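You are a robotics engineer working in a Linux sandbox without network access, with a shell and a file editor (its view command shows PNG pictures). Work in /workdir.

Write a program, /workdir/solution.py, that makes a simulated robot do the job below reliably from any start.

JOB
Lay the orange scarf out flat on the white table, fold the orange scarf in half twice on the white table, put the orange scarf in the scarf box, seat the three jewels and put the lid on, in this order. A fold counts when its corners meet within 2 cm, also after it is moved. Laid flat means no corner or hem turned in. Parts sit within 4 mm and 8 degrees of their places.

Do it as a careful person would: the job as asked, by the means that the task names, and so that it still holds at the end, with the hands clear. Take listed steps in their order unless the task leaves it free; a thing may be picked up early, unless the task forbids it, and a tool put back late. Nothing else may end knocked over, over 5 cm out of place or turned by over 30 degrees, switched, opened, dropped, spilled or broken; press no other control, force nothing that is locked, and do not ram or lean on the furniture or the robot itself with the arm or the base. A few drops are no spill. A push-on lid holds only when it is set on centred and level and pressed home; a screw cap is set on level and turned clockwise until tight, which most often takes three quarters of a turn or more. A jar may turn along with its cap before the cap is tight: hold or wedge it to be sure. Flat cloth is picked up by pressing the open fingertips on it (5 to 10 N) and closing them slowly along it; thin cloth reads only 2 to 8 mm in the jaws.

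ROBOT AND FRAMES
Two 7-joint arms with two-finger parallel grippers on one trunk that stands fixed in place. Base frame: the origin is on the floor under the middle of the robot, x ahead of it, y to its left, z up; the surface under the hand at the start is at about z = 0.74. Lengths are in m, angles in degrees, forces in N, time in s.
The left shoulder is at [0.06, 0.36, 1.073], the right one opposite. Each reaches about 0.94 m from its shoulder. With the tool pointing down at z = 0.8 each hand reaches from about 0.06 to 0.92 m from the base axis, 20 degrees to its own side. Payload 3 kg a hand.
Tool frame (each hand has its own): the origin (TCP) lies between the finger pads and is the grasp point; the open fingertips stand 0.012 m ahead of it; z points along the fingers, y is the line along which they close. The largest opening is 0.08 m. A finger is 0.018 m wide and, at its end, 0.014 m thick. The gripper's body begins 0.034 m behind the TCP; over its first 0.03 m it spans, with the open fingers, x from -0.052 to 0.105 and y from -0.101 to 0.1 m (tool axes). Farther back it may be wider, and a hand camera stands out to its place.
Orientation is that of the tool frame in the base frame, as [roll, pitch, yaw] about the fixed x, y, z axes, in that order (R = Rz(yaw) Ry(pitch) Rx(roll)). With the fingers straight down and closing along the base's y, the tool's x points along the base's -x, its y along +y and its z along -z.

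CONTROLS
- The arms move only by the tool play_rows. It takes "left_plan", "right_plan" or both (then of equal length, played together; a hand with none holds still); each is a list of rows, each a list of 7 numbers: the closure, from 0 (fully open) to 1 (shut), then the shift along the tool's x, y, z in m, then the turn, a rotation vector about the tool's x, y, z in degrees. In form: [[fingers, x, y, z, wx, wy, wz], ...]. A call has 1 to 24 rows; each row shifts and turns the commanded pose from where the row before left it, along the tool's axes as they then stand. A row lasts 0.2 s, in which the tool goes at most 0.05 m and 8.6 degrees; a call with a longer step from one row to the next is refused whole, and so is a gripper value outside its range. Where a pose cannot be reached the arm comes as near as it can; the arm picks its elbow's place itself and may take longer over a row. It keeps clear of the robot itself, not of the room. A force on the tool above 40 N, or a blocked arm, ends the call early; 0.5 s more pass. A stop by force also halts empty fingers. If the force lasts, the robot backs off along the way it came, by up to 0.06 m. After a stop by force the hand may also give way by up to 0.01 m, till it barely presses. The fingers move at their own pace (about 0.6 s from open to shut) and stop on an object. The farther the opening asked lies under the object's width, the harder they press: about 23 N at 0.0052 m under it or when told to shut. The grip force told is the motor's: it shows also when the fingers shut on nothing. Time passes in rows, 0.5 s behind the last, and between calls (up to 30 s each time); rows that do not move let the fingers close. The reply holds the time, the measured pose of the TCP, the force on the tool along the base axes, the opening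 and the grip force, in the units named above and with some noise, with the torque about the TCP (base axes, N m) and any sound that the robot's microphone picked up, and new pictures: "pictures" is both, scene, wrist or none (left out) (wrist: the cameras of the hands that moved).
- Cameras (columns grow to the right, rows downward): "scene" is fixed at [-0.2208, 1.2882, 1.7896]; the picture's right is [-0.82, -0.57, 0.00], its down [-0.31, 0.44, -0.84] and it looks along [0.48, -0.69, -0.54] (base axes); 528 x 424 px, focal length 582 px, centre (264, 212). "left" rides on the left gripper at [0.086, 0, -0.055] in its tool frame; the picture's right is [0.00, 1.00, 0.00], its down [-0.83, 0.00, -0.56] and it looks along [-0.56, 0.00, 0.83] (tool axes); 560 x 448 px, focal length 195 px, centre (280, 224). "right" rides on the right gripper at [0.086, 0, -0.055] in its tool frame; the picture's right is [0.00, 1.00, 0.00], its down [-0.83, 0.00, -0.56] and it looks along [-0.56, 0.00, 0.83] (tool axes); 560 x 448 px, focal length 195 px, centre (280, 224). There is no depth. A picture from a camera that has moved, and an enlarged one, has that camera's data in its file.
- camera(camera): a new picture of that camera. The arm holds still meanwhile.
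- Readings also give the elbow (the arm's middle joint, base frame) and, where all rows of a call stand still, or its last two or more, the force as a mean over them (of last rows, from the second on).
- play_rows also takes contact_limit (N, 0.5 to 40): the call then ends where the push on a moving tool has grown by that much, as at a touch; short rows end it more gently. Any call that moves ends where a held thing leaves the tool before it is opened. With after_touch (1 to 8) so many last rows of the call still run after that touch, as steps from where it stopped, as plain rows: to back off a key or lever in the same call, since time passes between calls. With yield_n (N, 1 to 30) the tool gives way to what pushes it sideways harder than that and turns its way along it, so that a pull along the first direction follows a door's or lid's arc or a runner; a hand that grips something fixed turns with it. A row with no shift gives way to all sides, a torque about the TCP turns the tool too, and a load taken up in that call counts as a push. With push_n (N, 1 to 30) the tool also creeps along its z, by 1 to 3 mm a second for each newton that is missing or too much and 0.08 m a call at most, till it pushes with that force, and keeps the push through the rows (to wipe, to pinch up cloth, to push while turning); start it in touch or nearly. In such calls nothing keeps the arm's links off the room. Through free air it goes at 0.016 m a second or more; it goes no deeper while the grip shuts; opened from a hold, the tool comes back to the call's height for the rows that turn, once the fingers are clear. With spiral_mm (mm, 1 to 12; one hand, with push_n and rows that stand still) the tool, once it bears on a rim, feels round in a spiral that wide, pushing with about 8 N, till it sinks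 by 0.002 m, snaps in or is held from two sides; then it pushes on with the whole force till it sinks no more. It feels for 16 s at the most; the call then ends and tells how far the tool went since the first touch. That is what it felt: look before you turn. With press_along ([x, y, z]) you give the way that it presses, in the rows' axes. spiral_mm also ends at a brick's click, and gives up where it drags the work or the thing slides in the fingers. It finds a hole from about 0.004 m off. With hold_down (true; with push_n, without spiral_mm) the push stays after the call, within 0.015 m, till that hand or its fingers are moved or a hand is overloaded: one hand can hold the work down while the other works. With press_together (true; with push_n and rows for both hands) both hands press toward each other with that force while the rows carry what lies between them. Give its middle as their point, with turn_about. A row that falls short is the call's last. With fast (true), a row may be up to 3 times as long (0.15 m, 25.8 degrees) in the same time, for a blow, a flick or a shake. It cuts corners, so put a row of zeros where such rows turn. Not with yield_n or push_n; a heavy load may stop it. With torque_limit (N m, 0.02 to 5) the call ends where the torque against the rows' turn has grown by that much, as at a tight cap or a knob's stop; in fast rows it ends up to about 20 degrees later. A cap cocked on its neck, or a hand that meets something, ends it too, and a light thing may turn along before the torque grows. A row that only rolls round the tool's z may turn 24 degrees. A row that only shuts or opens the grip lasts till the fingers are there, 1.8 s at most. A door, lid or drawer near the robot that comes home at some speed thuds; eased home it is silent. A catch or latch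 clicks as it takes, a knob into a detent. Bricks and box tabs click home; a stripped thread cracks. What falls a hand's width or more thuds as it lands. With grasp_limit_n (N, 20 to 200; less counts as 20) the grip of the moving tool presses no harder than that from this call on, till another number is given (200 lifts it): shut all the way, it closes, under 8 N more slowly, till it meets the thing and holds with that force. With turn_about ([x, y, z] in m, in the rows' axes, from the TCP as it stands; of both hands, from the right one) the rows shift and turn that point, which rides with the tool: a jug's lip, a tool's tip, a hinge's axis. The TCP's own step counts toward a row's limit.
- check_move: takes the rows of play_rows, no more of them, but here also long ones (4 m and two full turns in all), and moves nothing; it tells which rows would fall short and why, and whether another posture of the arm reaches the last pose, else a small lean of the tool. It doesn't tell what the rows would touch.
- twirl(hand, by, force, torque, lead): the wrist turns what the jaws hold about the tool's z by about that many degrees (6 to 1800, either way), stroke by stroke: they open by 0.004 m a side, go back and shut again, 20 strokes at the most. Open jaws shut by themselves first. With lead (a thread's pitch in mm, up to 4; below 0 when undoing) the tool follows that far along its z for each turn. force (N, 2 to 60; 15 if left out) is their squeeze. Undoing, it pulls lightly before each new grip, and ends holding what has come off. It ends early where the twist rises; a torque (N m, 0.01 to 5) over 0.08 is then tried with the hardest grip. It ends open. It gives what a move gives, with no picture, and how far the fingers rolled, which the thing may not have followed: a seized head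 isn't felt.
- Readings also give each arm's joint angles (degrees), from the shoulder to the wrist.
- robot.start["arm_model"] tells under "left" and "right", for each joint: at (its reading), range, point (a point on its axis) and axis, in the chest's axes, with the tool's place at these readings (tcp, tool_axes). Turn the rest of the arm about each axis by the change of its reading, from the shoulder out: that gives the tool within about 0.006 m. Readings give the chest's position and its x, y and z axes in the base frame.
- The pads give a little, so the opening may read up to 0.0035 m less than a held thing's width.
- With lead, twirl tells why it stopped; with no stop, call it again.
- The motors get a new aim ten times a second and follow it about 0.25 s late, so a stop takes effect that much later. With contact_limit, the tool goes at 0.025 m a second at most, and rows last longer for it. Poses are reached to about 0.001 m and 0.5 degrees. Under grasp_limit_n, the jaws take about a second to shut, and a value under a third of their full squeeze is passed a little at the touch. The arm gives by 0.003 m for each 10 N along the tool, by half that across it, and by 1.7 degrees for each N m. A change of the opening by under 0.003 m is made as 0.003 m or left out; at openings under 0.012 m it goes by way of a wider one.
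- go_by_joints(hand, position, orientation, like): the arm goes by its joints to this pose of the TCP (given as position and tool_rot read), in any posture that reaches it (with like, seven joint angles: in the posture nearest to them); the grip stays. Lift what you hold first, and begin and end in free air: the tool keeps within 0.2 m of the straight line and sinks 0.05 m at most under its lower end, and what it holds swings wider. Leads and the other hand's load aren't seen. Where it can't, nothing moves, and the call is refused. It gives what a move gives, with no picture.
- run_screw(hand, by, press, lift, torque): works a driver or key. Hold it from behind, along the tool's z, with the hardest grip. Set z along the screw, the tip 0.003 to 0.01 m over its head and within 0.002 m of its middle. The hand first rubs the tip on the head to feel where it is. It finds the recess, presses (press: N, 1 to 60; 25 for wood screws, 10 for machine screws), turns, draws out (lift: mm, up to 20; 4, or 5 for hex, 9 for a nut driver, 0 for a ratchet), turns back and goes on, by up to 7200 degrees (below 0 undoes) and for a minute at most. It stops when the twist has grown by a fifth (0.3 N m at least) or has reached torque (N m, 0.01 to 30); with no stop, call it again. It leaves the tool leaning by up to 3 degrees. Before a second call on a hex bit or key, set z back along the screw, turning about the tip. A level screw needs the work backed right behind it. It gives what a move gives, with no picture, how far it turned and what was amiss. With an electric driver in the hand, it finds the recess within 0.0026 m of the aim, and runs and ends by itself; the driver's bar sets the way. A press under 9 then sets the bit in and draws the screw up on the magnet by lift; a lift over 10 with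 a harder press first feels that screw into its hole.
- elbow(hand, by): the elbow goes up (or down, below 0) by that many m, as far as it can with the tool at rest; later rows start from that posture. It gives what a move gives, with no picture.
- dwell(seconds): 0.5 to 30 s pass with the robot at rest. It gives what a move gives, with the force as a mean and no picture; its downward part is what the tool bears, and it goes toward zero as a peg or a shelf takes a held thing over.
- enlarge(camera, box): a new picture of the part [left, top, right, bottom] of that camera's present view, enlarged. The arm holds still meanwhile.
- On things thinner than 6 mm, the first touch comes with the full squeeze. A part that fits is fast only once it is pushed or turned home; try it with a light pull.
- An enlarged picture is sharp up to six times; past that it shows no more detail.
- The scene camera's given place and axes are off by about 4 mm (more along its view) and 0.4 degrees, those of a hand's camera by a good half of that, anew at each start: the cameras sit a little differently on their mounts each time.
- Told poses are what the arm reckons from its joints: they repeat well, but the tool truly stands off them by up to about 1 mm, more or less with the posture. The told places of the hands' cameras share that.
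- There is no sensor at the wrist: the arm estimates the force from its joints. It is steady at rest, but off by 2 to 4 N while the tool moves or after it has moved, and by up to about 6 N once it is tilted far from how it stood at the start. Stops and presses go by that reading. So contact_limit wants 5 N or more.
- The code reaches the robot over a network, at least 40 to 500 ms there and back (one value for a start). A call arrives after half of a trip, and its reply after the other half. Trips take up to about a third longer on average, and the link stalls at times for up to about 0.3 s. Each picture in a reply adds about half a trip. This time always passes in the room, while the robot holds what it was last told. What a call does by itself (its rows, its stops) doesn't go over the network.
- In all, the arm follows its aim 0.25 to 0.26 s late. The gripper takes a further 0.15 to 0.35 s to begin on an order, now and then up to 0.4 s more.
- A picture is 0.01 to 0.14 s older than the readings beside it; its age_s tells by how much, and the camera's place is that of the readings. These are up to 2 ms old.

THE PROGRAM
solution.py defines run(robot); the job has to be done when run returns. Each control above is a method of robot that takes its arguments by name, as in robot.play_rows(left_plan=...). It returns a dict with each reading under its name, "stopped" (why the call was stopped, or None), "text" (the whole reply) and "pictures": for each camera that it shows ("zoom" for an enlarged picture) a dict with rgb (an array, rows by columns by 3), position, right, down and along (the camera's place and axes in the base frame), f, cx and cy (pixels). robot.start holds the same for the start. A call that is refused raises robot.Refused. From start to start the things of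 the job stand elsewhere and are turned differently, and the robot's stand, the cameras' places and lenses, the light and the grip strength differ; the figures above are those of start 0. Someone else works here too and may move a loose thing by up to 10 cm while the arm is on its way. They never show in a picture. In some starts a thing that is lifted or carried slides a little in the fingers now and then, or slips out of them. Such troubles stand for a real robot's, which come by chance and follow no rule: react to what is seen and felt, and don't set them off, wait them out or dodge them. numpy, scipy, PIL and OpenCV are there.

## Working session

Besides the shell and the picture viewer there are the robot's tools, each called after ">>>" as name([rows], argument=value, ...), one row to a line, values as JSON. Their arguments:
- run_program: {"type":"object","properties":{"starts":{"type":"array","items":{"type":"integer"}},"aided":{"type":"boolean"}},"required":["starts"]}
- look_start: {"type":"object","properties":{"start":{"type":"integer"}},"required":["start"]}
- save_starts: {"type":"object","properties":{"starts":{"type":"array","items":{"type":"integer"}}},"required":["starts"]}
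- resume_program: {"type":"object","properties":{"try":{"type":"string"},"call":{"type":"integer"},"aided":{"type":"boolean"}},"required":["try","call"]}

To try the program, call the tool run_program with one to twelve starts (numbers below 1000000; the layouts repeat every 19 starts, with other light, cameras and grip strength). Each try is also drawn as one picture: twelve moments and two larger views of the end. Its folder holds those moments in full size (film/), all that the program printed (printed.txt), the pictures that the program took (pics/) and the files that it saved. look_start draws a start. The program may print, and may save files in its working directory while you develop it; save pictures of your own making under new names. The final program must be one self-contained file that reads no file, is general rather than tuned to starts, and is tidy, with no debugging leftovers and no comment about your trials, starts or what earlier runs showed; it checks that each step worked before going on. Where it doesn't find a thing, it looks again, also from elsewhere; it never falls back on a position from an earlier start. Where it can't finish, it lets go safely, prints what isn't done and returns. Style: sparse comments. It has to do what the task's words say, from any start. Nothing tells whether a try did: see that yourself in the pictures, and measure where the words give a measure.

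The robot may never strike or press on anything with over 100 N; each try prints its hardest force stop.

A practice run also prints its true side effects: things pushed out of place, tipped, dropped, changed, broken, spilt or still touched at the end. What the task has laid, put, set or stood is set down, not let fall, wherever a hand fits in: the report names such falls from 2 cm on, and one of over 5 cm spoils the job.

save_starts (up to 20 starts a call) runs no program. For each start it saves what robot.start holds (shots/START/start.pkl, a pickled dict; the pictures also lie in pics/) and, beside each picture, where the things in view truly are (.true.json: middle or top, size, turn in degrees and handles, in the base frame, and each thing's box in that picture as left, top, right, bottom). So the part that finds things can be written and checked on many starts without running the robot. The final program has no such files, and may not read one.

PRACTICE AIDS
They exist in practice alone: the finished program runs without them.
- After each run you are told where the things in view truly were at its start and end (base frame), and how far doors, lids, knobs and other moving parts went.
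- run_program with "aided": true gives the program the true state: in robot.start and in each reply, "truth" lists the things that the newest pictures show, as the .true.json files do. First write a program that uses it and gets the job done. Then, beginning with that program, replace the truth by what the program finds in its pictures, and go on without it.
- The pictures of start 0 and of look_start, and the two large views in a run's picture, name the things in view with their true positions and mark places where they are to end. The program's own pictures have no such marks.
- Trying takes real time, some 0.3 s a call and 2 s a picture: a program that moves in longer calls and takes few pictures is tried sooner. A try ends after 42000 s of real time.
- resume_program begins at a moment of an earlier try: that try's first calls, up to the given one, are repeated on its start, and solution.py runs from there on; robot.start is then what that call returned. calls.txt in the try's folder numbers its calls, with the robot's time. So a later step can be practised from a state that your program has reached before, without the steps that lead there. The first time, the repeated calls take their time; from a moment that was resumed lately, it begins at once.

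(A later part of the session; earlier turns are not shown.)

```bash
cd /workdir && cat src/d_scarf.py | head -420
```

```text
# ---------------------------------------------------------------- the scarf

class Scarf:
    """Spreads, folds and packs the scarf."""

    SQUARE_ON = {'left': -90, 'right': 90}
    OVERHANG = 0.018

    def __init__(self, rig, bench):
        self.rig, self.bench = rig, bench
        self.folds, self.packed, self.picks, self.passes = 0, False, 0, 0
        self.yaws, self.lane = self.SQUARE_ON, 0.0

    def holds(self, hand):
        return 0.0006 < self.rig.width[hand] < 0.02 and self.rig.gap[hand] < 0.001

    def outline(self, hand, x, y, z):
        """The points of the table that the scarf covers, seen from above."""
        edge = self.bench.edge
        self.rig.travel(hand, (edge + x, y), z, 0)
        grid = Frame((edge + 0.253, y)).grid((0.5, 0.8), 0.001)
        points = grid[cloth_mask(self.rig.look(hand).sample(raised(grid, TABLE + 0.002)), 0.001)]
        if len(points) < 3000:
            raise Trouble('the scarf is not where it was')
        return points

    def watch(self, y=None):
        y = self.lane if y is None else y
        self.rig.park('right')
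        for _ in range(2):
            points = self.outline('left', 0.12, max(y, -0.2), 1.13)
            y, before = points[:, 1].mean(), y
            if abs(y - before) < 0.1:
                break
        sheet = Sheet(points)
        D.cloth('watch', round(sheet.area / SCARF ** 2, 3), 'sides', (sheet.sides * 1000).astype(int), 'miss', (np.array(list(sheet.missing.values())) * 1000).astype(int), round(sheet.frame.yaw))  #D
        return sheet

    def pinch(self, spots, gap=0.044, force=7, floor=TABLE):
        """Presses open fingers on the cloth, closes them along it and lifts it a little."""
        rig = self.rig

        def height(hand, gap):
            return floor + TIP + 0.001 + (gap / 2 + 0.014) * abs(np.sin(np.radians(spots[hand].get('roll', 0))))

        rig.play({hand: dict(spot, z=max(floor + 0.1, rig.pose[hand][2] - 0.2), gap=gap) for hand, spot in spots.items()},
                 {**{hand: dict(z=height(hand, gap) + 0.015) for hand in spots}, 'step': 0.035},
                 {**{hand: dict(z=height(hand, gap)) for hand in spots}, 'step': 0.006})
        rig.play({**{hand: {} for hand in spots}, 'rows': 5}, push_n=force)
        for _ in range(4):
            rig.gap.update({hand: min(rig.width[hand], gap) for hand in spots})
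            left = max(rig.gap[hand] for hand in spots)
            shut = {hand: dict(gap=0, z=rig.pose[hand][2] + height(hand, 0) - height(hand, left)) for hand in spots}
            if not rig.play({**shut, 'rows': max(1, int(left / 0.004))}, push_n=force):
                break
        rig.play({**{hand: dict(z=floor + TIP + 0.025) for hand in spots}, 'step': 0.012}, {'rows': 2}, grasp_limit_n=200)
        rig.look(next(iter(spots)), (140, 150, 420, 374)); D.cloth('pinched', {h: rig.width[h] for h in spots})  #D
        return all(self.holds(hand) for hand in spots)

    def drop(self, *hands, gap=0.056):
        self.rig.play({hand: dict(gap=gap) for hand in hands}, {'rows': 3}, grasp_limit_n=200)
        self.rig.play({hand: dict(z=max(0.86, self.rig.pose[hand][2])) for hand in hands})

    def haul(self, *legs):
        self.rig.play(*legs)
        if not all(self.holds(hand) for hand in HANDS if hand in legs[0]):
            raise Trouble('the scarf slipped from the fingers')

    def both(self, width, x, z, step=0.045):
        """A leg for the two hands side by side, x ahead of the table's edge."""
        return {'step': step, **{hand: within_reach(hand, (self.bench.edge + x, self.lane + SIDE[hand] * width / 2), z,
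                                                    self.yaws[hand]) for hand in HANDS}}

    def slanted(self, hand, x, y, z, tilt, splay=0, shift=0):
        """The pose with the fingertips x ahead of the table's edge, tilted away from the robot and splayed outward.

        With a shift, the place is that of the lower fingertip, so far from the middle of the jaws.
        """
        cos, sin = toward(tilt)
        xy = np.array([self.bench.edge + x, y]) + (shift * cos - TIP * sin) * toward(SIDE[hand] * splay)
        return dict(xy=xy, z=z + shift * sin + TIP * cos, yaw=self.SQUARE_ON[hand] + SIDE[hand] * splay, lean=0, roll=SIDE[hand] * tilt)

    def grip_overhang(self, places):
        """Scoops up the hem that hangs over the table's edge with the lower finger and shuts the jaws on it.

        Close to its shoulder a hand has to be splayed for that; tells by how much.
        """
        rig, tilt = self.rig, 55
        splay = {hand: np.clip(200 * (SIDE[hand] * y - self.bench.edge + 0.22), 0, 30) for hand, y in places.items()}

        def leg(x, z, gap, step):
            return {'step': step, **{hand: dict(self.slanted(hand, x - splay[hand] / 7000, y, TABLE + z, tilt, splay[hand], gap / 2), gap=gap)
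                                     for hand, y in places.items()}}

        for hand, y in places.items():
            rig.rise(hand, 0.96)
            rig.swing(hand, [45, 25, 0, 155, -130, 45, 90], **self.slanted(hand, 0.06, y, 0.94, tilt, splay[hand]))
        rig.play(leg(-0.02, 0.04, 0.07, 0.045), leg(-0.035, 0, 0.07, 0.03), leg(-0.035, -0.04, 0.07, 0.03), {'rows': 1},
                 leg(-0.003, -0.04, 0.07, 0.015))
        D.log('joints', [np.array(rig.joints[h]).astype(int).tolist() for h in places])  #D
        rig.play(leg(-0.003, -0.022, 0.048, 0.005), leg(-0.009, -0.003, 0.024, 0.005), leg(-0.003, 0.0, 0.014, 0.003), {'rows': 2})
        rig.play(leg(-0.003, 0.002, 0.0, 0.005), {'rows': 3})
        [self.rig.look(h, (140, 150, 420, 374)) for h in places]; D.cloth('scooped', dict(self.rig.width))  #D
        self.haul(leg(0.002, 0.03, 0.0, 0.01))
        return splay

    def slip_out(self, *hands):
        """Opens slanted hands and draws them back from under the cloth."""
        rig = self.rig
        rig.play({hand: dict(gap=0.03) for hand in hands}, {'rows': 3}, grasp_limit_n=200)
        rig.play({'step': 0.025, **{hand: dict(x=rig.pose[hand][0] - 0.04, z=0.82) for hand in hands}},
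                 {hand: dict(x=self.bench.edge + 0.1, z=0.96) for hand in hands})

    def pick_up(self, sheet):
        """Lifts the scarf with the left hand by the sharpest tip of its outline, or else anywhere."""
        bench, points = self.bench, sheet.points
        tips = sorted(cv2.convexHull(points.astype(np.float32))[:, 0], key=lambda tip: sharpness(points, tip, 0.06))
        places = [(tip + 0.02 * inward(points, tip), nearest(heading(inward(points, tip)), -50, 180)) for tip in tips]
        places += [(xy, -50) for xy in sorted(points[::97], key=lambda xy: span(xy, points.mean(0)))]
        options = []
        for xy, yaw in places:
            if (len(options) < 4 and reaches('left', xy) and bench.level(xy) < LID_TOP and bench.finger_room(xy, yaw, 0.06, 'scarf') > 0.003
                    and all(span(xy, other['xy']) > 0.04 for other in options)):
                options.append(dict(xy=xy, yaw=yaw))
        if not options:
            raise Trouble('no part of the scarf can be pinched')
        spot = options[self.picks % len(options)]
        D.log('tip', spot['xy'], spot['yaw'])  #D
        if not self.pinch({'left': spot}, 0.06, floor=min(bench.level(spot['xy']), BOX_FLOOR)):
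            self.picks += 1
            raise Trouble('the scarf was not pinched')
        self.haul({'left': dict(z=0.95), 'step': 0.03}, {'left': dict(xy=(0.53, np.clip(spot['xy'][1], 0, 0.3)), z=1.28)})

    def take_trailing_corner(self):
        """Draws the hanging scarf over the table's edge; the right hand takes the corner that comes last."""
        rig, edge = self.rig, self.bench.edge

        def leg(x, y, z, step, roll=0):
            pose = within_reach('left', (edge + x, self.lane + y), z, -50)
            return {'left': dict(pose, lean=pose['lean'] + roll * 0.75, roll=pose['roll'] - roll * 0.65), 'step': step}

        def trailing():
            points = self.outline('right', 0.12, self.lane - 0.12, 1.02)
            behind = points[(points - rig.pose['left'][:2]) @ toward(50) < 0]
            if len(behind) < 500:
                raise Trouble('the trailing scarf was not seen')
            tip = behind[np.argmax(span(behind, rig.pose['left']))]
            D.cloth('trail', tip, heading(inward(points, tip)), sharpness(points, tip, 0.05))  #D
            return tip, inward(points, tip)

        self.haul(leg(-0.06, -0.05, 1.26, 0.048), leg(-0.06, -0.15, 1.02, 0.048), leg(0.33, 0.1, 0.94, 0.035),
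                  leg(0.36, 0.27, 0.85, 0.035, 18))
        tip, along = trailing()
        for height in (0.95, 1.03):
            if tip[0] < edge + 0.025:
                self.haul(leg(0.4, 0.25, height, 0.035, 18), leg(0.4, 0.3, 0.85, 0.035, 18))
                tip, along = trailing()
        for inset, roll in ((0.02, 1.5), (0.03, 0), (0.016, 3)):
            if self.pinch({'right': dict(xy=tip + inset * along, yaw=max(heading(along) - 90, -75), roll=roll)}):
                return
            self.drop('right')
            tip, along = trailing()
        raise Trouble('the trailing corner was not pinched')

    def stretch(self, least, most, z):
        """Draws the hands apart, no farther than the scarf allows, and tells how far apart they may be."""
        self.haul(self.both(least, 0.2, z), {'rows': 2})
        taut = self.rig.play(self.both(most, 0.2, z, 0.003), contact_limit=7)
        width = span(self.rig.pose['left'], self.rig.pose['right']) - (0.02 if taut else 0)
        D.log('taut', least, most, width, dict(self.rig.width))  #D
        self.rig.play(self.both(width, 0.2, z), contact_limit=40)
        return width

    def lay_triangle(self):
        """Lays the scarf down from its diagonal, so that a neighbour of the right hand's corner points outward."""
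        self.yaws = {'left': 0, 'right': 0}
        apart = min(0.42, 1.1 * span(self.rig.pose['left'], self.rig.pose['right']))
        width = self.stretch(apart, 0.46, 1.1)
        self.haul(self.both(width, 0.42, 1.07), self.both(width, 0.35, 0.99, 0.03),
                  self.both(width, 0.14, 0.81, 0.035), self.both(width, 0.06, 0.78, 0.03))
        self.drop('left', gap=0.04)

    def take_apex(self):
        """Pinches the top layer at the triangle's tip with the left hand."""
        for lean, inset in ((12, 0.016), (8, 0.028), (15, 0.022)):
            points = self.outline('left', 0.17, self.lane + 0.1, 1.1)
            apex = points[np.argmax(points[:, 0])]
            hem = heading(apex - self.rig.pose['right'][:2])
            D.cloth('apex', apex, hem, span(apex, self.rig.pose['right']), heading(inward(points, apex)), sharpness(points, apex, 0.05))  #D
            spot = within_reach('left', Frame(apex, hem).at(-inset, 0.016), TABLE + TIP, hem - 90, lean)
            if self.pinch({'left': spot}) and self.rig.width['left'] < 0.004:
                return
            self.drop('left')
        raise Trouble('the second corner was not pinched')

    def open_out(self, sheet):
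        """Gets two neighbouring corners of the crumpled scarf into the hands and draws it over the edge onto the table."""
        bench = self.bench
        self.pick_up(sheet)
        if len(bench.jewels) < len(POCKETS) or bench.in_the_way():
            self.haul({'left': dict(xy=(0.56, 0.45), z=1.36)})
            bench.clear_with_right()
        self.take_trailing_corner()
        self.lay_triangle()
        self.take_apex()
        self.yaws = {'left': 0, 'right': 45}
        width = self.stretch(0.25, 0.28, 1.14)
        self.haul(self.both(width, -0.03, 1.12), self.both(width, -0.03, 0.95),
                  self.both(width, 0.17, 0.79, 0.03), self.both(width, 0.355, 0.78, 0.03))
        self.drop(*HANDS)

    def slide_to_edge(self, sheet):
        """Slides the scarf with shut fingers till its near hem hangs over the edge; tells the length of that hem."""
        rig = self.rig
        tips = dict(zip(HANDS, (sheet.tip[Sheet.NEAR_LEFT], sheet.tip[Sheet.NEAR_RIGHT])))
        length = span(*tips.values())
        hem = Frame(np.mean(list(tips.values()), 0), heading(tips['left'] - tips['right']) - 90)
        goal = Frame((self.bench.edge - self.OVERHANG - 0.002, self.lane))
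        across = {hand: SIDE[hand] * (length / 2 - 0.035) for hand in HANDS}
        rig.play({hand: dict(xy=hem.at(0.048, across[hand]), z=0.84, yaw=self.SQUARE_ON[hand], lean=0, roll=0, gap=0.004) for hand in HANDS},
                 {**{hand: dict(z=TABLE + TIP + 0.015) for hand in HANDS}, 'step': 0.035},
                 {**{hand: dict(z=TABLE + TIP + 0.002) for hand in HANDS}, 'step': 0.006})
        rig.play({**{hand: {} for hand in HANDS}, 'rows': 4}, push_n=5)
        rig.play({**{hand: dict(xy=goal.at(0.048, across[hand])) for hand in HANDS}, 'step': 0.012}, {'rows': 1}, push_n=5)
        rig.play({hand: dict(z=0.8) for hand in HANDS}, {hand: dict(x=self.bench.edge + 0.12, z=0.96) for hand in HANDS})
        D.cloth('slid', length)  #D
        return length

    def lay_again(self, sheet):
        """Lets the scarf hang from its near corners, held flat, and lays it down again toward the robot."""
        half = self.slide_to_edge(sheet) / 2 - 0.014
        places = {hand: self.lane + SIDE[hand] * half for hand in HANDS}
        splay = self.grip_overhang(places)

        def leg(x, z, step=0.045):
            return {'step': step, **{hand: self.slanted(hand, x, y, z, 35, splay[hand]) for hand, y in places.items()}}

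        far = min(0.48, 0.87 - self.bench.edge)
        self.haul(leg(0.07, 0.87), leg(0.22, 1.12), leg(far, 1.09), {'rows': 3})
        D.cloth('hung')  #D
        self.haul(leg(far - 0.08, 1.03, 0.03), leg(0.12, 0.79, 0.03), leg(0.045, 0.762, 0.02))
        self.slip_out(*HANDS)

    def lay_flat(self, sheet):
        """Works on the scarf till it lies flat in the work area."""
        fresh = True
        for _ in range(8):
            if sheet.matches((SCARF, SCARF), 0.01 + 0.001 * min(self.passes, 5)):
                return sheet
            if sheet.has_near_hem(0.05 if fresh else 0.025):
                self.lay_again(sheet)
                self.passes, fresh = self.passes + 1, False
            else:
                self.open_out(sheet)
                fresh = True
            sheet = self.watch()
        raise Trouble('the scarf did not come to lie flat')

    def first_fold(self, sheet):
        """Lifts the scarf by its middle line and draws it, doubled, onto the table till its hems just hang over the edge."""
        middles = {hand: sheet.midway(1, SIDE[hand], 0.014) for hand in HANDS}
        yaw, width = heading(middles['left'] - middles['right']) - 90, span(*middles.values())
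        if not self.pinch({hand: within_reach(hand, middles[hand], TABLE + TIP, yaw + self.SQUARE_ON[hand]) for hand in HANDS}, 0.033, 9):
            self.drop(*HANDS)
            raise Trouble('the middle of the scarf was not pinched')
        self.yaws = self.SQUARE_ON
        self.haul({**{hand: dict(z=0.96) for hand in HANDS}, 'step': 0.03}, self.both(width, -0.025, 0.97),
                  self.both(width, -0.025, 0.87, 0.035), self.both(width, 0.07, 0.8, 0.03), self.both(width, 0.137, 0.78, 0.02))
        self.drop(*HANDS)

    def second_fold(self, sheet):
        """Lifts the halved scarf by the middles of its hems and its crease, and lays it down doubled, toward the left."""
        rig, edge = self.rig, self.bench.edge
        crease = sheet.midway(0, 1, 0.02)
        rig.travel('left', (edge + 0.2, self.lane + 0.3), 1.0, -90)
        rig.travel('right', (edge + 0.1, self.lane - 0.05), 0.97, 90)
        self.grip_overhang({'right': sheet.midway(0, -1, 0)[1] - 0.007})
        rig.go('left', xy=crease + (0.03, 0.1), z=0.92, yaw=-180, lean=8, roll=0)
        for gap in (0.05, 0.06):
            if self.pinch({'left': within_reach('left', crease, TABLE + TIP, -180, 6)}, gap):
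                break
            self.drop('left')
        else:
            raise Trouble('the crease was not pinched')

        def leg(x, y, z, step=0.025, tilt=32):
            return {'right': self.slanted('right', x, y + 0.012, z - 0.008, tilt),
                    'left': within_reach('left', (crease[0] + x, y), z, -180, 10), 'step': step}

        end = np.clip(0.08, self.lane, self.lane + 0.18)
        D.log('joints', [np.array(rig.joints[h]).astype(int).tolist() for h in HANDS])  #D
        self.haul(leg(0.005, crease[1] - 0.005, 0.84, tilt=45), leg(0.06, crease[1] - 0.02, 0.96), leg(0.06, end - 0.26, 0.96))
        D.cloth('hanging', [np.array(rig.joints[h]).astype(int).tolist() for h in HANDS])  #D
        self.haul(leg(0.06, end - 0.19, 0.885), leg(0.06, end - 0.12, 0.85), leg(0.06, end - 0.05, 0.8), leg(0.06, end, 0.778, 0.02))
        rig.look('right', FULL); rig.look('left', FULL); D.cloth('laid')  #D
        self.drop('left', gap=0.045)
        rig.go('left', xy=(edge + 0.2, end + 0.25), z=1.0, yaw=-110, lean=0, roll=0)
        self.slip_out('right')

    def pack(self, sheet):
        """Draws the folded scarf by its closed corner over the box's rim, along one of the box's diagonals."""
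        rig, box = self.rig, self.bench.box
        inside, out = box.at(*INSIDE), sheet.frame.yaw + 45
        for inset, gap in ((0.026, 0.06), (0.035, 0.05)):
            if self.pinch({'left': dict(xy=sheet.corner[Sheet.FAR_LEFT] - inset * toward(out), yaw=out - 180, lean=0, roll=0)}, gap):
                break
            self.drop('left')
        else:
            raise Trouble('the folded scarf was not pinched')
        way = nearest(box.yaw + 45, heading(inside - rig.pose['left'][:2]), 90)

        def leg(ahead, z, step=0.02):
            return {'left': within_reach('left', inside + ahead * toward(way), z, way - 180), 'step': step}

        D.log('way', way, out)  #D
        self.haul({'left': dict(z=0.81), 'step': 0.015}, leg(-0.17, 0.83), leg(-0.04, 0.83), leg(0.05, 0.82), leg(0.09, 0.785, 0.012))
        D.cloth('in')  #D
        self.drop('left', gap=0.04)

    def lies_in_box(self):
        """Whether the scarf lies wholly within the walls of the box and is still a square."""
        bench = self.bench
        bench.box, view = bench.measure('left', bench.box, BOX_SIZE, BOX_TOP, nearest(bench.box.yaw, 0, 90))
        grid = bench.box.grid((0.4, 0.45), 0.001)
        points = grid[cloth_mask(view.sample(raised(grid, BOX_FLOOR + 0.008)), 0.001)]
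        if len(points) < 3000:
            return False
        outside = Frame(bench.box.at(*INSIDE), bench.box.yaw).distance(points, INSIDE_SIZE) > 0.016
        sheet = Sheet(points)
        D.cloth('packed', len(points), outside.sum(), bench.box.local(points).min(0), bench.box.local(points).max(0), (sheet.sides * 1000).astype(int), (np.array(list(sheet.missing.values())) * 1000).astype(int))  #D
        return outside.sum() < 60 and sheet.matches((SCARF / 2, SCARF / 2), 0.04)

    def fold_and_pack(self):
        bench = self.bench
        bench.clear_with_left()
        self.lane = bench.work.xy[1]
        sheet = self.watch(bench.cloth[:, 1].mean() if len(bench.cloth) else None)
        shapes = (SCARF, SCARF), (SCARF / 2 - self.OVERHANG, SCARF), (SCARF / 2, SCARF / 2)
        if not sheet.matches(shapes[self.folds], 0.03):
            self.folds = 0
        if self.folds == 0:
            sheet = self.lay_flat(sheet)
        while self.folds < 2:
            (self.first_fold, self.second_fold)[self.folds](sheet)
            self.folds += 1
            sheet = self.watch()
            if not sheet.matches(shapes[self.folds], 0.03):
                raise Trouble('the fold is not true')
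        self.pack(sheet)
        if not self.lies_in_box():
            self.folds = 0
            raise Trouble('the scarf does not lie well in the box')
        self.packed = True
        bench.cloth = bench.cloth[:0]

    def let_go(self):
        """Lowers the scarf onto the work area if a hand has it."""
        rig, bench = self.rig, self.bench
        hands = [hand for hand in HANDS if self.holds(hand) and hand not in bench.held]
        if len(hands) == 2:
            rig.play({hands.pop(): dict(gap=0.03)}, {'rows': 3}, grasp_limit_n=200)
        for hand in hands:
            bench.let_go(OTHER[hand])
            rig.park(OTHER[hand])
            if rig.pose[hand][2] > 0.79 or rig.pose[hand][0] < bench.edge + 0.03:
                x, y = bench.edge + 0.16, bench.work.xy[1]
                yaw = nearest(rig.pose[hand][3], easy_yaw(hand, (x, y)), 180)
                rig.play({hand: within_reach(hand, rig.pose[hand][:2], max(rig.pose[hand][2], 1.2), rig.pose[hand][3])},
                         {hand: within_reach(hand, (x, y - 0.08), 1.24, yaw)},
                         {hand: within_reach(hand, (x, y + 0.08), 0.785, yaw), 'step': 0.03})
            self.drop(hand, gap=0.03)


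def let_go(bench, scarf):
    """Empties both hands as gently as it can."""
    for step in (scarf.let_go, lambda: bench.let_go('left'), lambda: bench.let_go('right'), lambda: bench.rig.park(*HANDS)):
        for _ in range(3):
            try:
                step()
                break
            except Trouble as trouble:
                print(f'While letting go: {trouble}.')


def run(robot):
    rig = Rig(robot)
    bench = Bench(rig)
    scarf = Scarf(rig, bench)
    for _ in range(14):
        try:
            bench.prepare()
            if not scarf.packed:
                scarf.fold_and_pack()
            for name in POCKETS:
                if name not in bench.seated:
                    bench.seat(name)
            bench.close_box()
            break
        except SystemExit: return  #D
        except Trouble as trouble:
            print(f'Trying again: {trouble}.')
            D.trouble(trouble, rig)  #D
            let_go(bench, scarf)
    try:
        rig.park(*HANDS)
    except Trouble as trouble:
        print(f'While taking the hands away: {trouble}.')
    undone = ['folding and packing the scarf'] * (not scarf.packed)
    undone += [f'seating the {name}' for name in POCKETS if name not in bench.seated] + ['putting the lid on'] * (not bench.closed)
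    print(f'Not done: {", ".join(undone)}.' if undone else 'Done.')
_run = run  #D
def run(robot):  #D
    try: _run(robot)  #D
    except SystemExit: pass  #D
    except Exception: import traceback; D.log('CRASH', traceback.format_exc())  #D
```

```bash
cd /workdir && cat src/c_table.py; cp -r src old/src_034; ls exp dev old runs; nproc
```

```text
# ---------------------------------------------------------------- the table and the rigid things

class Bench:
    """Keeps track of what is on the table, and moves the jewels and the lid."""

    WORK_SIZE = np.array([0.46, 0.43])

    def __init__(self, rig):
        self.rig = rig
        self.table = self.edge = self.box = self.lid = self.work = None
        self.jewels, self.held, self.seated, self.closed = {}, {}, [], False
        self.cloth = np.zeros((0, 2))
        self.surveys = 0

    def survey(self, hands=HANDS):
        """Looks over the table with the free hands, each time from other places."""
        rig = self.rig
        for _ in range(3):
            x, y, z = ((0.54, 0.4, 1.18), (0.5, 0.33, 1.25), (0.58, 0.47, 1.2))[self.surveys % 3]
            self.surveys += 1
            rig.play({hand: dict(z=max(rig.pose[hand][2], 0.9)) for hand in hands},
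                     {hand: dict(xy=(x, y * SIDE[hand]), z=z, yaw=0, lean=0, roll=0, gap=OPEN) for hand in hands})
            views = [rig.look(hand) for hand in hands]
            if self.table is None:
                self.edge = 0.42 + np.mean([table_border(view, Frame((0.42, 0.8 * view.origin[1])), 0.25, 0.2) for view in views])
                end = -0.6 + table_border(views[1], Frame((self.edge + 0.25, -0.6), 90), 0.25, 0.36)
                self.table = Frame(np.array([self.edge, end]) + 0.009 + np.array(TABLE_SIZE) / 2)
            rig.play({hands[0]: dict(y=0.0), **{hand: dict(xy=(0.36, -0.6), z=1.05) for hand in hands[1:]}})
            views.insert(0, rig.look(hands[0]))
            found = {}
            for view in views:
                found.update({name: (frame, view) for name, frame in find_cuboids(view, self.table).items()})
            if 'box' in found and self.box:
                self.box = Frame(found['box'][0].xy, nearest(found['box'][0].yaw, self.box.yaw, 180))
            elif 'box' in found:
                self.box = turned_to_insert(*found['box'][::-1])
            if 'lid' in found:
                self.lid = found['lid'][0]
            if all(name in found or hand not in hands for name, hand in (('box', 'left'), ('lid', 'right'))):
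                break
        if self.box is None or self.lid is None:
            raise Trouble('the box or the lid was not found')
        self.note_small_things(views)
        D.log('survey', self.edge, self.table.xy, 'box', self.box.xy, self.box.yaw, D.true('box'), 'lid', self.lid.xy, self.lid.yaw, D.true('lid'), {n: p.round(3).tolist() for n, p in self.jewels.items()})  #D

    def in_sight(self, view, grid):
        """Which places of the table are not hidden by the box or the lid."""
        pixels = view.pixel(raised(grid, TABLE + 0.016))
        return np.all([frame.distance(view.on_level(pixels, z), size) > 0.004
                       for frame, size, top in ((self.box, BOX_SIZE, BOX_TOP), (self.lid, LID_SIZE, LID_TOP))
                       for z in (TABLE, top)], 0)

    def note_small_things(self, views):
        step = 0.0015
        grid = self.table.grid(TABLE_SIZE, step)
        sightings, cloth = [], np.zeros(grid.shape[:2], bool)
        for view in views:
            for name, points in find_jewels(view, grid, step, allowed=self.in_sight(view, grid)).items():
                sightings.append((-abs(points[:, 1].mean() - view.origin[1]), name, points.mean(0)))
            cloth |= cloth_mask(view.sample(raised(grid, TABLE + 0.005)), step)
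        self.jewels = {name: xy for name, xy in self.jewels.items()
                       if self.level(xy) > TABLE or min(abs(xy[1] - view.origin[1]) for view in views) > 0.3}
        self.jewels.update({name: xy for _, name, xy in sorted(sightings, key=lambda s: s[0]) if name not in self.seated})
        self.cloth = grid[::4, ::4][cloth[::4, ::4]]

    def level(self, xy):
        """The height of what a jewel would lie on at a place."""
        if self.box.distance(xy, BOX_SIZE) < 0:
            return INSERT_TOP if self.box.local(xy)[1] > 0.078 else TABLE + 0.014
        return LID_TOP if self.lid.distance(xy, LID_SIZE) < 0 else TABLE

    def room(self, points, but=None, within=(0, 0)):
        """The distance from points to the nearest thing; to the rim of the box or the lid if within lies inside it."""
        gaps = [frame.distance(points, size) * np.sign(frame.distance(within, size))
                for name, frame, size in (('box', self.box, BOX_SIZE), ('lid', self.lid, LID_SIZE)) if name != but]
        gaps += [span(points, xy) - WIDTH[name] * 0.6 for name, xy in self.jewels.items() if name != but]
        if len(self.cloth) and but != 'scarf' and self.box.distance(within, BOX_SIZE) > 0:
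            gaps.append(cKDTree(self.cloth).query(points)[0])
        return np.min(gaps, 0)

    def finger_room(self, xy, yaw, gap, but):
        across = np.array([-0.016, 0, 0, 0.016]) + gap / 2 * np.array([-1, -1, 1, 1])
        return self.room(Frame(xy, yaw).at(np.array([[-0.01], [0.01]]), across), but, xy).min()

    def choose_work_area(self):
        """The strip of the table on which the scarf is handled: beside the box, as central as may be."""
        depth, width = self.WORK_SIZE
        outline = self.box.border(BOX_SIZE)
        box_limit = outline[outline[:, 0] < self.edge + depth, 1].min(initial=1) - width / 2
        lid_limit = self.lid.border(LID_SIZE)[:, 1].max() + width / 2
        lane = min(box_limit - 0.002, np.clip(lid_limit + 0.002, 0.0, 0.07))
        self.rig.travel('left', (self.edge + 0.12, lane), 1.13, 0)
        self.edge += table_border(self.rig.look('left'), Frame((self.edge, lane)), 0.5, 0.04)
        self.work = Frame((self.edge + depth / 2, lane))
        D.log('work', self.work.xy, self.edge)  #D

    def in_the_way(self):
        names = [name for name, xy in self.jewels.items() if self.work.distance(xy, self.WORK_SIZE) < 0.025]
        return ['lid'] * bool(self.work.distance(self.lid.border(LID_SIZE), self.WORK_SIZE).min() < -0.008) + names

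    def free_spot(self, name, wish, hands, keep_out=False):
        """The free place nearest the wished one, within the reach of these hands; None if there is none."""
        spots = self.table.grid(TABLE_SIZE, 0.015).reshape(-1, 2)
        spots = spots[np.all([reaches(hand, spots, -0.04) for hand in hands], 0)]
        if name == 'lid':
            shapes = [(yaw, Frame((0, 0), yaw).grid(LID_SIZE + 0.02, 0.025).reshape(-1, 2)) for yaw in (self.lid.yaw, 0, 90)]
        else:
            shapes = [(0, np.array([radius * toward(yaw) for yaw in range(0, 360, 30) for radius in (0.02, 0.05)]))]
        options = []
        for yaw, shape in shapes:
            points = spots[:, None] + shape
            fits = (self.table.distance(points, TABLE_SIZE) < -0.003) & (self.room(points, name) > 0.018)
            if keep_out:
                fits &= self.work.distance(points, self.WORK_SIZE) > 0.005
            options += [Frame(xy, yaw) for xy in spots[fits.all(1)]]
        return min(options, key=lambda frame: span(frame.xy, wish), default=None)

    def grip_yaw(self, hand, name, xy, turn=None):
        """The yaw that leaves the fingers the most room round a jewel, and that room."""
        easy = easy_yaw(hand, xy) + 30 * SIDE[hand]
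        yaws = easy + np.arange(-90, 90, 15) if turn is None else nearest(turn, easy, 90) + np.array([-90, 0, 90]) * SIDE[hand]
        leeway = 135 if reaches(hand, xy) else 46
        options = [(yaw, self.finger_room(xy, yaw, WIDTH[name] + 0.016, name)) for yaw in yaws
                   if abs(yaw - heading(xy - shoulder(hand)) + 0.3 * (leeway - 46) * SIDE[hand]) < leeway]
        return max(options, key=lambda option: min(option[1], 0.015) - 2e-5 * abs(option[0] - easy))

    def close_look(self, hand, name, xy):
        """A jewel's middle and turn, seen from straight above."""
        floor, yaw = self.level(xy), self.grip_yaw(hand, name, xy)[0]
        if not reaches(hand, xy + CAMERA_OFFSET * toward(yaw)):
            yaw = easy_yaw(hand, xy) - 60 * SIDE[hand]
        self.rig.travel(hand, xy + CAMERA_OFFSET * toward(yaw), floor + 0.125, yaw, WIDTH[name] + 0.016)
        view = self.rig.look(hand, around=raised(xy, floor), radius=0.05)
        grid = Frame(xy).grid((0.1, 0.1), 0.0004)
        points = find_jewels(view, grid, 0.0004, floor, floor > TABLE or self.in_sight(view, grid)).get(name)
        D.log('close', name, None if points is None else points.mean(0), None if points is None else rectangle(points, 0)[0].yaw, D.true(name))  #D
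        if points is None:
            raise Trouble(f'the {name} is not where it was')
        return Frame(points.mean(0), rectangle(points, 0)[0].yaw)

    def make_way(self, hand):
        if self.rig.gap[OTHER[hand]] > 0.001:
            self.rig.park(OTHER[hand])

    def take_jewel(self, hand, name, lean=0):
        self.make_way(hand)
        for _ in range(3):
            guess = self.jewels[name]
            jewel = self.close_look(hand, name, guess)
            self.jewels[name] = jewel.xy
            if span(jewel.xy, guess) < 0.015:
                break
        yaw = self.grip_yaw(hand, name, jewel.xy, jewel.yaw if name == 'square brooch' else None)[0]
        floor = self.level(jewel.xy)
        height = TIP + (DEPTH[name] if floor == TABLE else 0.003)
        self.rig.play({hand: dict(within_reach(hand, jewel.xy, floor + height, yaw, lean), z=floor + 0.11)},
                      {hand: dict(z=floor + height + 0.03)})
        self.grip(hand, name, jewel.xy, floor, height)

    def grip(self, hand, name, xy, floor, height):
        """Grips a thing with the tool's middle at this height over what it lies on, and lifts it."""
        rig = self.rig
        if rig.play({hand: dict(xy=xy, z=floor + height), 'step': 0.005}, contact_limit=12):
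            raise Trouble(f'the fingers met something above the {name}')
        rig.play({hand: dict(gap=0)}, {'rows': 1})
        D.log('grip', name, rig.width[hand], rig.pose[hand], D.true(name))  #D
        if not -0.006 < rig.width[hand] - WIDTH[name] < 0.003:
            raise Trouble(f'the {name} was missed')
        self.jewels.pop(name, None)
        self.held[hand] = (name, height)
        rig.play({hand: dict(z=floor + height + 0.012), 'step': 0.006}, {hand: dict(z=floor + height + CARRY), 'step': 0.03})

    def has(self, hand):
        return hand in self.held and self.rig.width[hand] > WIDTH[self.held[hand][0]] / 2

    def carry(self, hand, xy, yaw):
        self.rig.play({hand: dict(xy=xy, yaw=yaw), 'step': 0.04})
        if not self.has(hand):
            raise Trouble('something slipped from the fingers')

    def lower(self, hand, xy, yaw, first, last):
        """Lowers what a hand holds, from the first height on slowly, till it touches; tells whether it did."""
        self.rig.play({hand: dict(xy=xy, yaw=yaw, z=first), 'step': 0.02}, {'rows': 1})
        touched = self.rig.play({hand: dict(xy=xy, yaw=yaw, z=last), 'step': 0.002}, contact_limit=6)
        if not self.has(hand):
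            raise Trouble('something slipped from the fingers')
        return bool(touched)

    def release(self, hand):
        name, _ = self.held.pop(hand)
        z = self.rig.pose[hand][2]
        self.rig.play({hand: dict(gap=WIDTH[name] + 0.008)}, {'rows': 2}, {hand: dict(z=z + 0.03), 'step': 0.015})

    def set_down(self, hand, spot):
        name, height = self.held[hand]
        if spot is None:
            raise Trouble(f'there is no free place for the {name}')
        yaw = nearest(spot.yaw, self.rig.pose[hand][3], 180) if name == 'lid' else self.rig.pose[hand][3]
        yaw = nearest(yaw, easy_yaw(hand, spot.xy), 180)
        self.carry(hand, spot.xy, yaw)
        if not self.lower(hand, spot.xy, yaw, TABLE + height + 0.015, TABLE + height - 0.007):
            self.rig.rise(hand, TABLE + height + CARRY)
            raise Trouble(f'the {name} did not touch the table')
        if name == 'lid':
            self.lid = spot
        else:
            self.jewels[name] = spot.xy
        self.release(hand)
        D.log('set down', name, spot.xy)  #D

    def measure(self, hand, frame, size, top, yaw, z=1.0):
        """The place of the box or the lid, seen from above it."""
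        self.rig.travel(hand, frame.xy, z, yaw)
        view = self.rig.look(hand)
        frame = fit_cuboid(view, frame, size, top)
        if frame is None:
            raise Trouble('the box or the lid is not where it was')
        return frame, view

    def take_lid(self, hand):
        self.make_way(hand)
        yaw = nearest(self.lid.yaw, easy_yaw(hand, self.lid.xy), 180)
        self.lid, _ = self.measure(hand, self.lid, LID_SIZE, LID_TOP, yaw)
        D.log('lid', self.lid.xy, self.lid.yaw, D.true('lid'))  #D
        height = LID_TOP - TABLE + TIP + 0.005
        self.rig.play({hand: dict(xy=self.lid.xy, yaw=nearest(self.lid.yaw, yaw, 180), lean=0, roll=0,
                                  z=TABLE + height + 0.03, gap=0.045)})
        self.grip(hand, 'lid', self.lid.xy, TABLE, height)

    def take_lid_again(self, hand):
        """Feels for the lid under the hand, wherever it rests, and takes it by its knob."""
        rig, height = self.rig, LID_TOP - TABLE + TIP + 0.005
        rig.go(hand, gap=0.06)
        rig.play({hand: dict(z=LID_TOP + TIP - 0.003), 'step': 0.004}, contact_limit=8)
        self.grip(hand, 'lid', rig.pose[hand][:2], rig.pose[hand][2] + 0.005 - height, height)

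    def let_go(self, hand):
        """Sets down the jewel or the lid in a hand, if there is one, and lifts the hand clear."""
        rig = self.rig
        if hand in self.held and not self.has(hand):
            name, _ = self.held.pop(hand)
            if name != 'lid':
                self.jewels[name] = rig.pose[hand][:2]
            elif self.box.distance(rig.pose[hand], BOX_SIZE) < 0.19:
                self.take_lid_again(hand)
        if hand in self.held:
            name, height = self.held[hand]
            rig.rise(hand, TABLE + height + CARRY)
            self.set_down(hand, self.free_spot(name, rig.pose[hand][:2], [hand]))
        rig.play({hand: dict(gap=min(OPEN, rig.width[hand] + 0.012))}, {'rows': 2}, grasp_limit_n=200)
        rig.rise(hand, 0.9)

    def move(self, hand, name, spot):
        if spot is None:
            raise Trouble(f'there is no free place for the {name}')
        if name == 'lid':
            self.take_lid(hand)
        else:
            self.take_jewel(hand, name)
        self.set_down(hand, spot)

    def clear_with_left(self):
        """Takes the jewels that lie free in the work area to beside the box."""
        for name in self.in_the_way():
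            if name != 'lid' and reaches('left', self.jewels[name], 0.04) and self.grip_yaw('left', name, self.jewels[name])[1] > 0.008:
                spot = self.free_spot(name, (self.edge, self.box.xy[1] + 0.1), ['left'], True)
                if spot:
                    self.move('left', name, spot)

    def next_to_clear(self):
        """The next thing that the right hand can take out of the work area, and where to."""
        for name in self.in_the_way():
            spot = self.free_spot(name, self.lid.xy if name == 'lid' else (self.edge, self.work.xy[1] - 0.3), ['right'], True)
            if spot and (name == 'lid' or reaches('right', self.jewels[name], 0.07)):
                return name, spot
        return None

    def clear_with_right(self):
        """Takes the lid and the other jewels out of the work area while the scarf is held aside."""
        for _ in range(4):
            try:
                self.survey(['right'])
                self.cloth = self.cloth[:0]
                while errand := self.next_to_clear():
                    self.move('right', *errand)
                return self.rig.park('right')
            except Trouble as trouble:
                print(f'Trying again: {trouble}.')
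                D.trouble(trouble, self.rig)  #D
                self.let_go('right')
        raise Trouble('the work area could not be cleared')

    def calibrate(self, hand, frame, size, top):
        """Finds how a hand's camera sits on its mount, from views of the box's or the lid's outline."""
        self.rig.park(OTHER[hand])
        views = []
        for turn, z in ((80, 1.0), (0, 1.12), (-80, 1.0)):
            frame, view = self.measure(hand, frame, size, top, easy_yaw(hand, frame.xy) + turn * SIDE[hand], z)
            views.append((view, rim_pixels(view, frame, size, top, 0.005)))
        doubt = np.array([0.003] * 3 + [0.006] * 3 + [0.0005] * 2)

        def errors(v):
            parts = [v[:8] / doubt * 0.0005]
            for view, rim in views:
                view.set_mount(v[:6])
                parts.append(rim_errors(view, rim, Frame(v[8:10], v[10]), size + v[6:8]))
            return np.concatenate(parts)

        fit = least_squares(errors, [0] * 8 + [*frame.xy, frame.yaw], loss='soft_l1', f_scale=0.0005,
                            x_scale=[*doubt, 0.003, 0.003, 0.5])
        D.log('calib', hand, (fit.x * 1000).round(1), np.median(np.abs(fit.fun)) * 1000, D.true('box' if top == BOX_TOP else 'lid'))  #D
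        if np.median(np.abs(fit.fun)) > 0.0008:
            raise Trouble('the box or the lid moved while it was measured')
        self.rig.mount[hand] = fit.x[:6]
        return Frame(fit.x[8:10], fit.x[10])

    def prepare(self):
        self.survey()
        if self.work is None:
            self.lid = self.calibrate('right', self.lid, LID_SIZE, LID_TOP)
            self.box = self.calibrate('left', self.box, BOX_SIZE, BOX_TOP)
            self.choose_work_area()

    def bring_to_left(self, name):
        """Sees to it that a thing lies on the bare table where the left hand gets at it."""
        if name != 'lid' and name not in self.jewels:
            raise Trouble(f'the {name} was not found')
        xy = self.lid.xy if name == 'lid' else self.jewels[name]
        if not reaches('left', xy, -0.02) and xy[1] < 0:
            self.move('right', name, self.free_spot(name, (self.edge + 0.15, 0.0), HANDS))
        elif name != 'lid' and (self.level(xy) > TABLE or not reaches('left', xy)):
            self.move('left', name, self.free_spot(name, (self.edge, xy[1]), ['left']))
        self.rig.park('right')

    def insert(self, name, xy, yaw, rim):
        """Puts what the left hand holds into its place, feeling for it if it stays on the rim."""
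        rig = self.rig
        on_rim = rim + self.held['left'][1]
        self.carry('left', xy, yaw)
        self.lower('left', xy, yaw, on_rim + 0.006, on_rim - DEPTH[name] - 0.003)
        rig.look('left', around=raised(xy, rim), radius=0.05 if name != 'lid' else 0.3); D.log('insert', name, xy, rig.pose['left'], on_rim - rig.pose['left'][2], D.true(name), D.true('box'))  #D
        if on_rim - rig.pose['left'][2] < DEPTH[name] - 0.003:
            rig.play({'left': {}, 'rows': 3}, push_n=8, spiral_mm=3.5)
            rig.look('left', around=raised(xy, rim), radius=0.05 if name != 'lid' else 0.3); D.log('spiral', name, rig.pose['left'], on_rim - rig.pose['left'][2], D.true(name), D.true('box'))  #D
        if on_rim - rig.pose['left'][2] < 0.003 or not self.has('left'):
            raise Trouble(f'the {name} did not go into its place')
        self.release('left')

    def press_home(self, name, rim, force):
        """Presses with shut fingers on what is under the left hand; tells by its height whether it is home."""
        rig = self.rig
        home = rim - DEPTH[name] + HEIGHT[name] + TIP
        rig.play({'left': dict(z=home + DEPTH[name] + 0.01)}, {'left': dict(gap=0.002)}, {'left': dict(z=home + DEPTH[name] + 0.002)})
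        rig.play({'left': {}, 'rows': 14}, push_n=force)
        error = rig.pose['left'][2] - home
        rig.play({'left': dict(z=home + DEPTH[name] + 0.015), 'step': 0.015})
        rig.look('left', around=raised(rig.pose['left'][:2], rim), radius=0.05 if name != 'lid' else 0.3); D.log('pressed', name, error, D.true(name), D.true('box'))  #D
        return -0.005 < error < 0.0025

    def seat(self, name):
        self.bring_to_left(name)
        yaw = nearest(self.box.yaw + 90, easy_yaw('left', self.box.xy), 180)
        self.box, _ = self.measure('left', self.box, BOX_SIZE, BOX_TOP, yaw, 0.98)
        pocket, yaw, lean = self.box.at(*POCKETS[name]), nearest(self.box.yaw + 90, yaw, 180), 0
        if not reaches('left', pocket):
            away = heading(pocket - shoulder('left'))
            yaw, lean = nearest(yaw, away, 90) if name == 'square brooch' else away, 8
        D.log('box', self.box.xy, self.box.yaw, D.true('box'))  #D
        self.take_jewel('left', name, lean)
        self.insert(name, pocket, yaw, INSERT_TOP)
        self.jewels[name] = self.rig.pose['left'][:2]
        if not self.press_home(name, INSERT_TOP, 6):
            raise Trouble(f'the {name} is not seated')
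        del self.jewels[name]
        self.seated.append(name)

    def close_box(self):
        self.bring_to_left('lid')
        yaw = nearest(self.box.yaw, easy_yaw('left', self.box.xy), 180)
        self.box, _ = self.measure('left', self.box, BOX_SIZE, BOX_TOP, yaw)
        self.take_lid('left')
        self.insert('lid', self.box.xy, nearest(self.box.yaw, yaw, 180), BOX_TOP)
        if not self.press_home('lid', BOX_TOP, 18):
            self.take_lid_again('left')
            raise Trouble('the lid is not home')
        self.closed = True
dev:
ap2.py
apex.py
c1.py
c2.py
cc.py
cor.py
e1.py
e10.py
e2.py
e3.py
e4.py
e5.py
e6.py
e7.py
e8.py
e9.py
f1.py
feas.py
flat.py
ik.py
ik2.py
ik3.py
lay.py
lg.sh
lib0.py
lib1.py
m1.py
mock.py
mont.py
rect.py
s.py
t1.py
t2.py
t3.py
t4.py
t5.py
t6.py
t7.py
t8.py
tag.py
top.py
v.py
v1.py
v2.py
v3.py
v4.py
v5.py
vis.py

exp:
e_exp.py
e_probe.py
e_z_031.py
state10.pkl

old:
src_014
src_015
src_031
src_032
src_034

runs:
002_start1
003_start1
004_start0
004_start10
004_start17
004_start2
005_start10
006_start10
007_start10
008_start10
009_start10
010_start10
011_start10
012_start0
012_start1
012_start12
012_start13
012_start16
012_start18
012_start3
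012_start4
012_start5
012_start6
012_start7
012_start9
013_start0
013_start1
013_start10
013_start102
013_start105
013_start11
013_start2
013_start3
013_start6
013_start7
013_start95
013_start99
014_start1
014_start104
014_start107
014_start11
014_start2
014_start22
014_start24
014_start25
014_start27
014_start4
014_start95
014_start98
015_start19
015_start20
015_start21
015_start23
015_start24
015_start26
015_start28
015_start29
015_start31
015_start34
015_start35
015_start36
016_start10
017_start10
018_start10
019_start10
020_start10
021_start10
022_start10
023_start10
024_start10
025_start10
026_start38
026_start39
026_start40
026_start41
026_start42
026_start44
026_start45
026_start46
026_start49
026_start51
026_start52
026_start55
027_start10
028_start10
029_start10
030_start10
031_start10
032_start57
032_start58
032_start59
032_start60
032_start61
032_start62
032_start63
032_start64
032_start65
032_start66
032_start67
032_start68
033_start0
033_start11
033_start13
033_start14
033_start17
033_start5
033_start7
033_start8
034_start69
034_start70
034_start71
034_start72
034_start73
034_start74
034_start75
034_start76
034_start77
034_start78
034_start79
034_start80
2
```

```bash
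cd /workdir && cat exp/e_probe.py; echo ------; cat exp/e_exp.py | head -80; echo -----; cat dev/mock.py
```

```text
def run(robot):
    lane, D.tilt, D.elbow = {0: (-0.14, 48, 0), 5: (-0.08, 48, 0), 7: (0.0, 48, 0), 8: (0.07, 48, 0), 11: (-0.14, 55, 1), 13: (-0.08, 55, 1), 14: (0.0, 55, 1), 17: (0.07, 55, 1)}[D.start % 19]
    rig = Rig(robot); bench = Bench(rig); bench.edge = 0.371; scarf = Scarf(rig, bench); scarf.lane = lane
    play = rig.play
    def safe(*legs, **k):
        legs = [{h: dict(v, z=0.835) if h in HANDS and v.get('z', 1) < 0.835 and v.get('xy', [v.get('x', rig.pose[h][0])])[0] > 0.405 else v for h, v in leg.items()} for leg in legs]
        k.pop('push_n', None)
        r = play(*legs, **k)
        D.log('  ', sys._getframe(1).f_code.co_name, *[(rig.pose[h][:3] * 100).astype(int).tolist() + np.array(rig.joints[h]).astype(int).tolist() for h in HANDS])
        return r
    rig.play = safe; rig.look = lambda *a, **k: None; scarf.holds = lambda h: True
    def pinch(spots, *a):
        rig.play({h: dict(s, z=0.84, gap=0) for h, s in spots.items()}, {'rows': 20}); return True
    scarf.pinch = pinch
    rect = lambda x, sx: Sheet(Frame((0.371 + x, lane)).grid((sx, 0.35), 0.001).reshape(-1, 2))
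    for step, sheet in ((scarf.lay_again, rect(0.21, 0.35)), (scarf.first_fold, rect(0.21, 0.35)), (scarf.second_fold, rect(0.078, 0.157))):
        try:
            rig.park('right'); rig.travel('left', (0.49, lane), 1.13, 0); D.log('STEP', step.__name__, lane)
            step(sheet)
        except Trouble as t: D.trouble(t, rig)
    rig.park('right'); rig.travel('left', (0.49, lane), 1.13, 0); D.log('END')
------


def setup(robot):
    import os
    D.n = int(os.getcwd().split('/')[-1].split('_')[0])
    rig = Rig(robot); bench = Bench(rig); f = f'/workdir/exp/state{D.start}.pkl'
    if os.path.exists(f):
        st = pickle.load(open(f, 'rb')); rig.mount, rig.white = st.pop('mount'), st.pop('white')
        for k, v in st.items(): setattr(bench, k, Frame(*v) if k in ('table', 'box', 'lid', 'work') else v)
    else:
        bench.prepare()
        pickle.dump(dict(mount=rig.mount, white=rig.white, edge=bench.edge, jewels=bench.jewels, **{k: (getattr(bench, k).xy, getattr(bench, k).yaw) for k in ('table', 'box', 'lid', 'work')}), open(f, 'wb'))
    scarf = Scarf(rig, bench); scarf.lane = bench.work.xy[1]
    return rig, bench, scarf


def run(robot):
    try:
        rig, bench, scarf = setup(robot)
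        experiment(rig, bench, scarf)
    except Trouble as t: D.trouble(t, rig)
    except Exception: import traceback; D.log('CRASH', traceback.format_exc())
-----
"""Kinematic dry run: catches Python errors, refused rows and poses out of reach."""
import sys, json, glob, numpy as np
sys.path.insert(0,'/workdir')
import solution as S
from scipy.spatial.transform import Rotation as R
class Robot:
    class Refused(Exception): pass
    def __init__(s):
        s.p={'left':np.array([.53,.3,1.03]),'right':np.array([.59,-.27,1.05])}; s.R={h:R.from_euler('xyz',[180,0,180],degrees=True) for h in s.p}
        s.w={h:.08 for h in s.p}; s.t=0; s.thing=.002; s.start=s.reply(); s.worst={}
    def reply(s,stopped=None):
        r={'clock':s.t,'stopped':stopped,'text':''}
        for h in s.p: r.update({h+'_position':s.p[h].copy(),h+'_tool_rot':s.R[h].as_euler('xyz',degrees=True),h+'_grip_width':s.w[h],h+'_joint angles':[-S.SIDE[h]*S.heading(s.p[h][:2]-S.shoulder(h))]+[0]*6})
        return r
    def go_by_joints(s,hand,position,orientation,like):
        s.p[hand]=np.array(position); s.R[hand]=R.from_euler('xyz',orientation,degrees=True); return s.reply()
    def play_rows(s,**k):
        fr=[f for f in __import__('traceback').extract_stack() if 'solution' in f.filename]
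        names=[f.name for f in fr if f.name not in('send','play','go','haul','run','<module>')]
        n=max(len(k.get(h+'_plan',[])) for h in s.p); assert 1<=n<=24
        for i in range(n):
            for h in s.p:
                if h+'_plan' not in k: continue
                row=np.array(k[h+'_plan'][i]); assert np.linalg.norm(row[1:4])<=.05 and np.linalg.norm(row[4:])<=8.6,(names,row)
                s.p[h]=s.p[h]+s.R[h].apply(row[1:4]); s.R[h]=s.R[h]*R.from_rotvec(row[4:],degrees=True)
                s.w[h]=max((1-row[0])*.08, s.thing if row[0]>.99 else 0)
                f=s.R[h].as_matrix()[:,2]; w=s.p[h]-.21*f-np.array([.06,.36*S.SIDE[h],1.073]); L=np.hypot(w@f,np.linalg.norm(np.cross(w,f))-.088)
                if L>.712: s.worst[names[-1]+h[0]]=round(max(L,s.worst.get(names[-1]+h[0],0)),3)
            s.t+=.2
            if k.get('contact_limit') and names[-1]=='lower' and i==n-2: return s.reply('touch')
            if k.get('contact_limit') and names[-1]=='stretch' and i==n-4: return s.reply('touch')
        s.t+=1
        return s.reply()
for k in map(int,sys.argv[1:]):
    T={}
    for f in glob.glob(f'/workdir/shots/{k}/pics/*.true.json'):
        for x in json.load(open(f))['things']: T[x['name']]=x
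    ro=Robot(); rig=S.Rig(ro); b=S.Bench(rig); sc=S.Scarf(rig,b); S.D.start=k; F=S.Frame
    c=T['white table']['top']; b.table=F(c); b.edge=c[0]-.264
    b.box=F(T['scarf box']['centre'],T['scarf box']['yaw']); b.lid=F(T['scarf box lid']['centre'],T['scarf box lid']['yaw'])
    b.jewels={n:np.array(T[m]['centre'][:2]) for n,m in (('ring','scarf ring'),('round brooch',)*2,('square brooch',)*2)}
    rig.look=lambda *a,**k:type('V',(),{'sample':lambda s,p:np.zeros(p.shape)+(200,130,50)})(); b.survey=lambda *a:None; S.table_border=lambda *a:0
    b.choose_work_area(); y=b.work.xy[1]; e=b.edge
    S.fit_cuboid=lambda v,f,*a:f
    def close(hand,name,xy): rig.travel(hand,xy,.87,0); ro.thing=S.WIDTH[name]; return F(xy,10)
    b.close_look=close
    tl=S.Bench.take_lid
    def take_lid(hand): ro.thing=.025; tl(b,hand)
    b.take_lid=take_lid
    rect=lambda x,yy,sx,sy,a=0:F((x,yy),a).grid((sx,sy),.001).reshape(-1,2)
    tri=rect(e-.01,y,.35,.35,45); tri=tri[tri[:,0]>e+.0]
    near=rect(e+.21,y,.35,.35); near=near[(near-(e+.21,y))@(1,-1)<.25]
    seq=[rect(.63,y,.13,.27,10),rect(e+.22,y,.4,.1,40),tri,near,rect(e+.21,y,.35,.35),rect(e+.0785,y,.157,.35),None]
    def outline(hand,x,yy,z):
        rig.travel(hand,(e+x,yy),z,0,gap=.08); ro.thing=.002 if len(seq)>2 else .003
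        p=seq.pop(0) if len(seq)>1 else rect(e+.14,sc.lane+.025,.175,.175)
        return p
    sc.outline=outline; sc.seen_corner=lambda h,g,d:np.array(g); sc.seen_near=lambda h,g,r=0:rect(*g,.06,.06)
    tc=S.Scarf.take_trailing_corner
    def trail(): ro.thing=.002; tc(sc)
    sc.take_trailing_corner=trail
    ph=S.Bench.press_home; b.press_home=lambda *a:ph(b,*a) or True
    lb=sc.lies_in_box; sc.lies_in_box=lambda:lb() or True
    try:
        sc.fold_and_pack(); t1=ro.t
        for n in S.POCKETS: b.seat(n)
        b.close_box(); print(k,'ok',round(e,3),round(y,3),round(t1),round(ro.t),ro.worst)
    except S.Trouble as t: print(k,'TROUBLE',t,[f.name for f in __import__('traceback').extract_tb(sys.exc_info()[2])],ro.worst)
```

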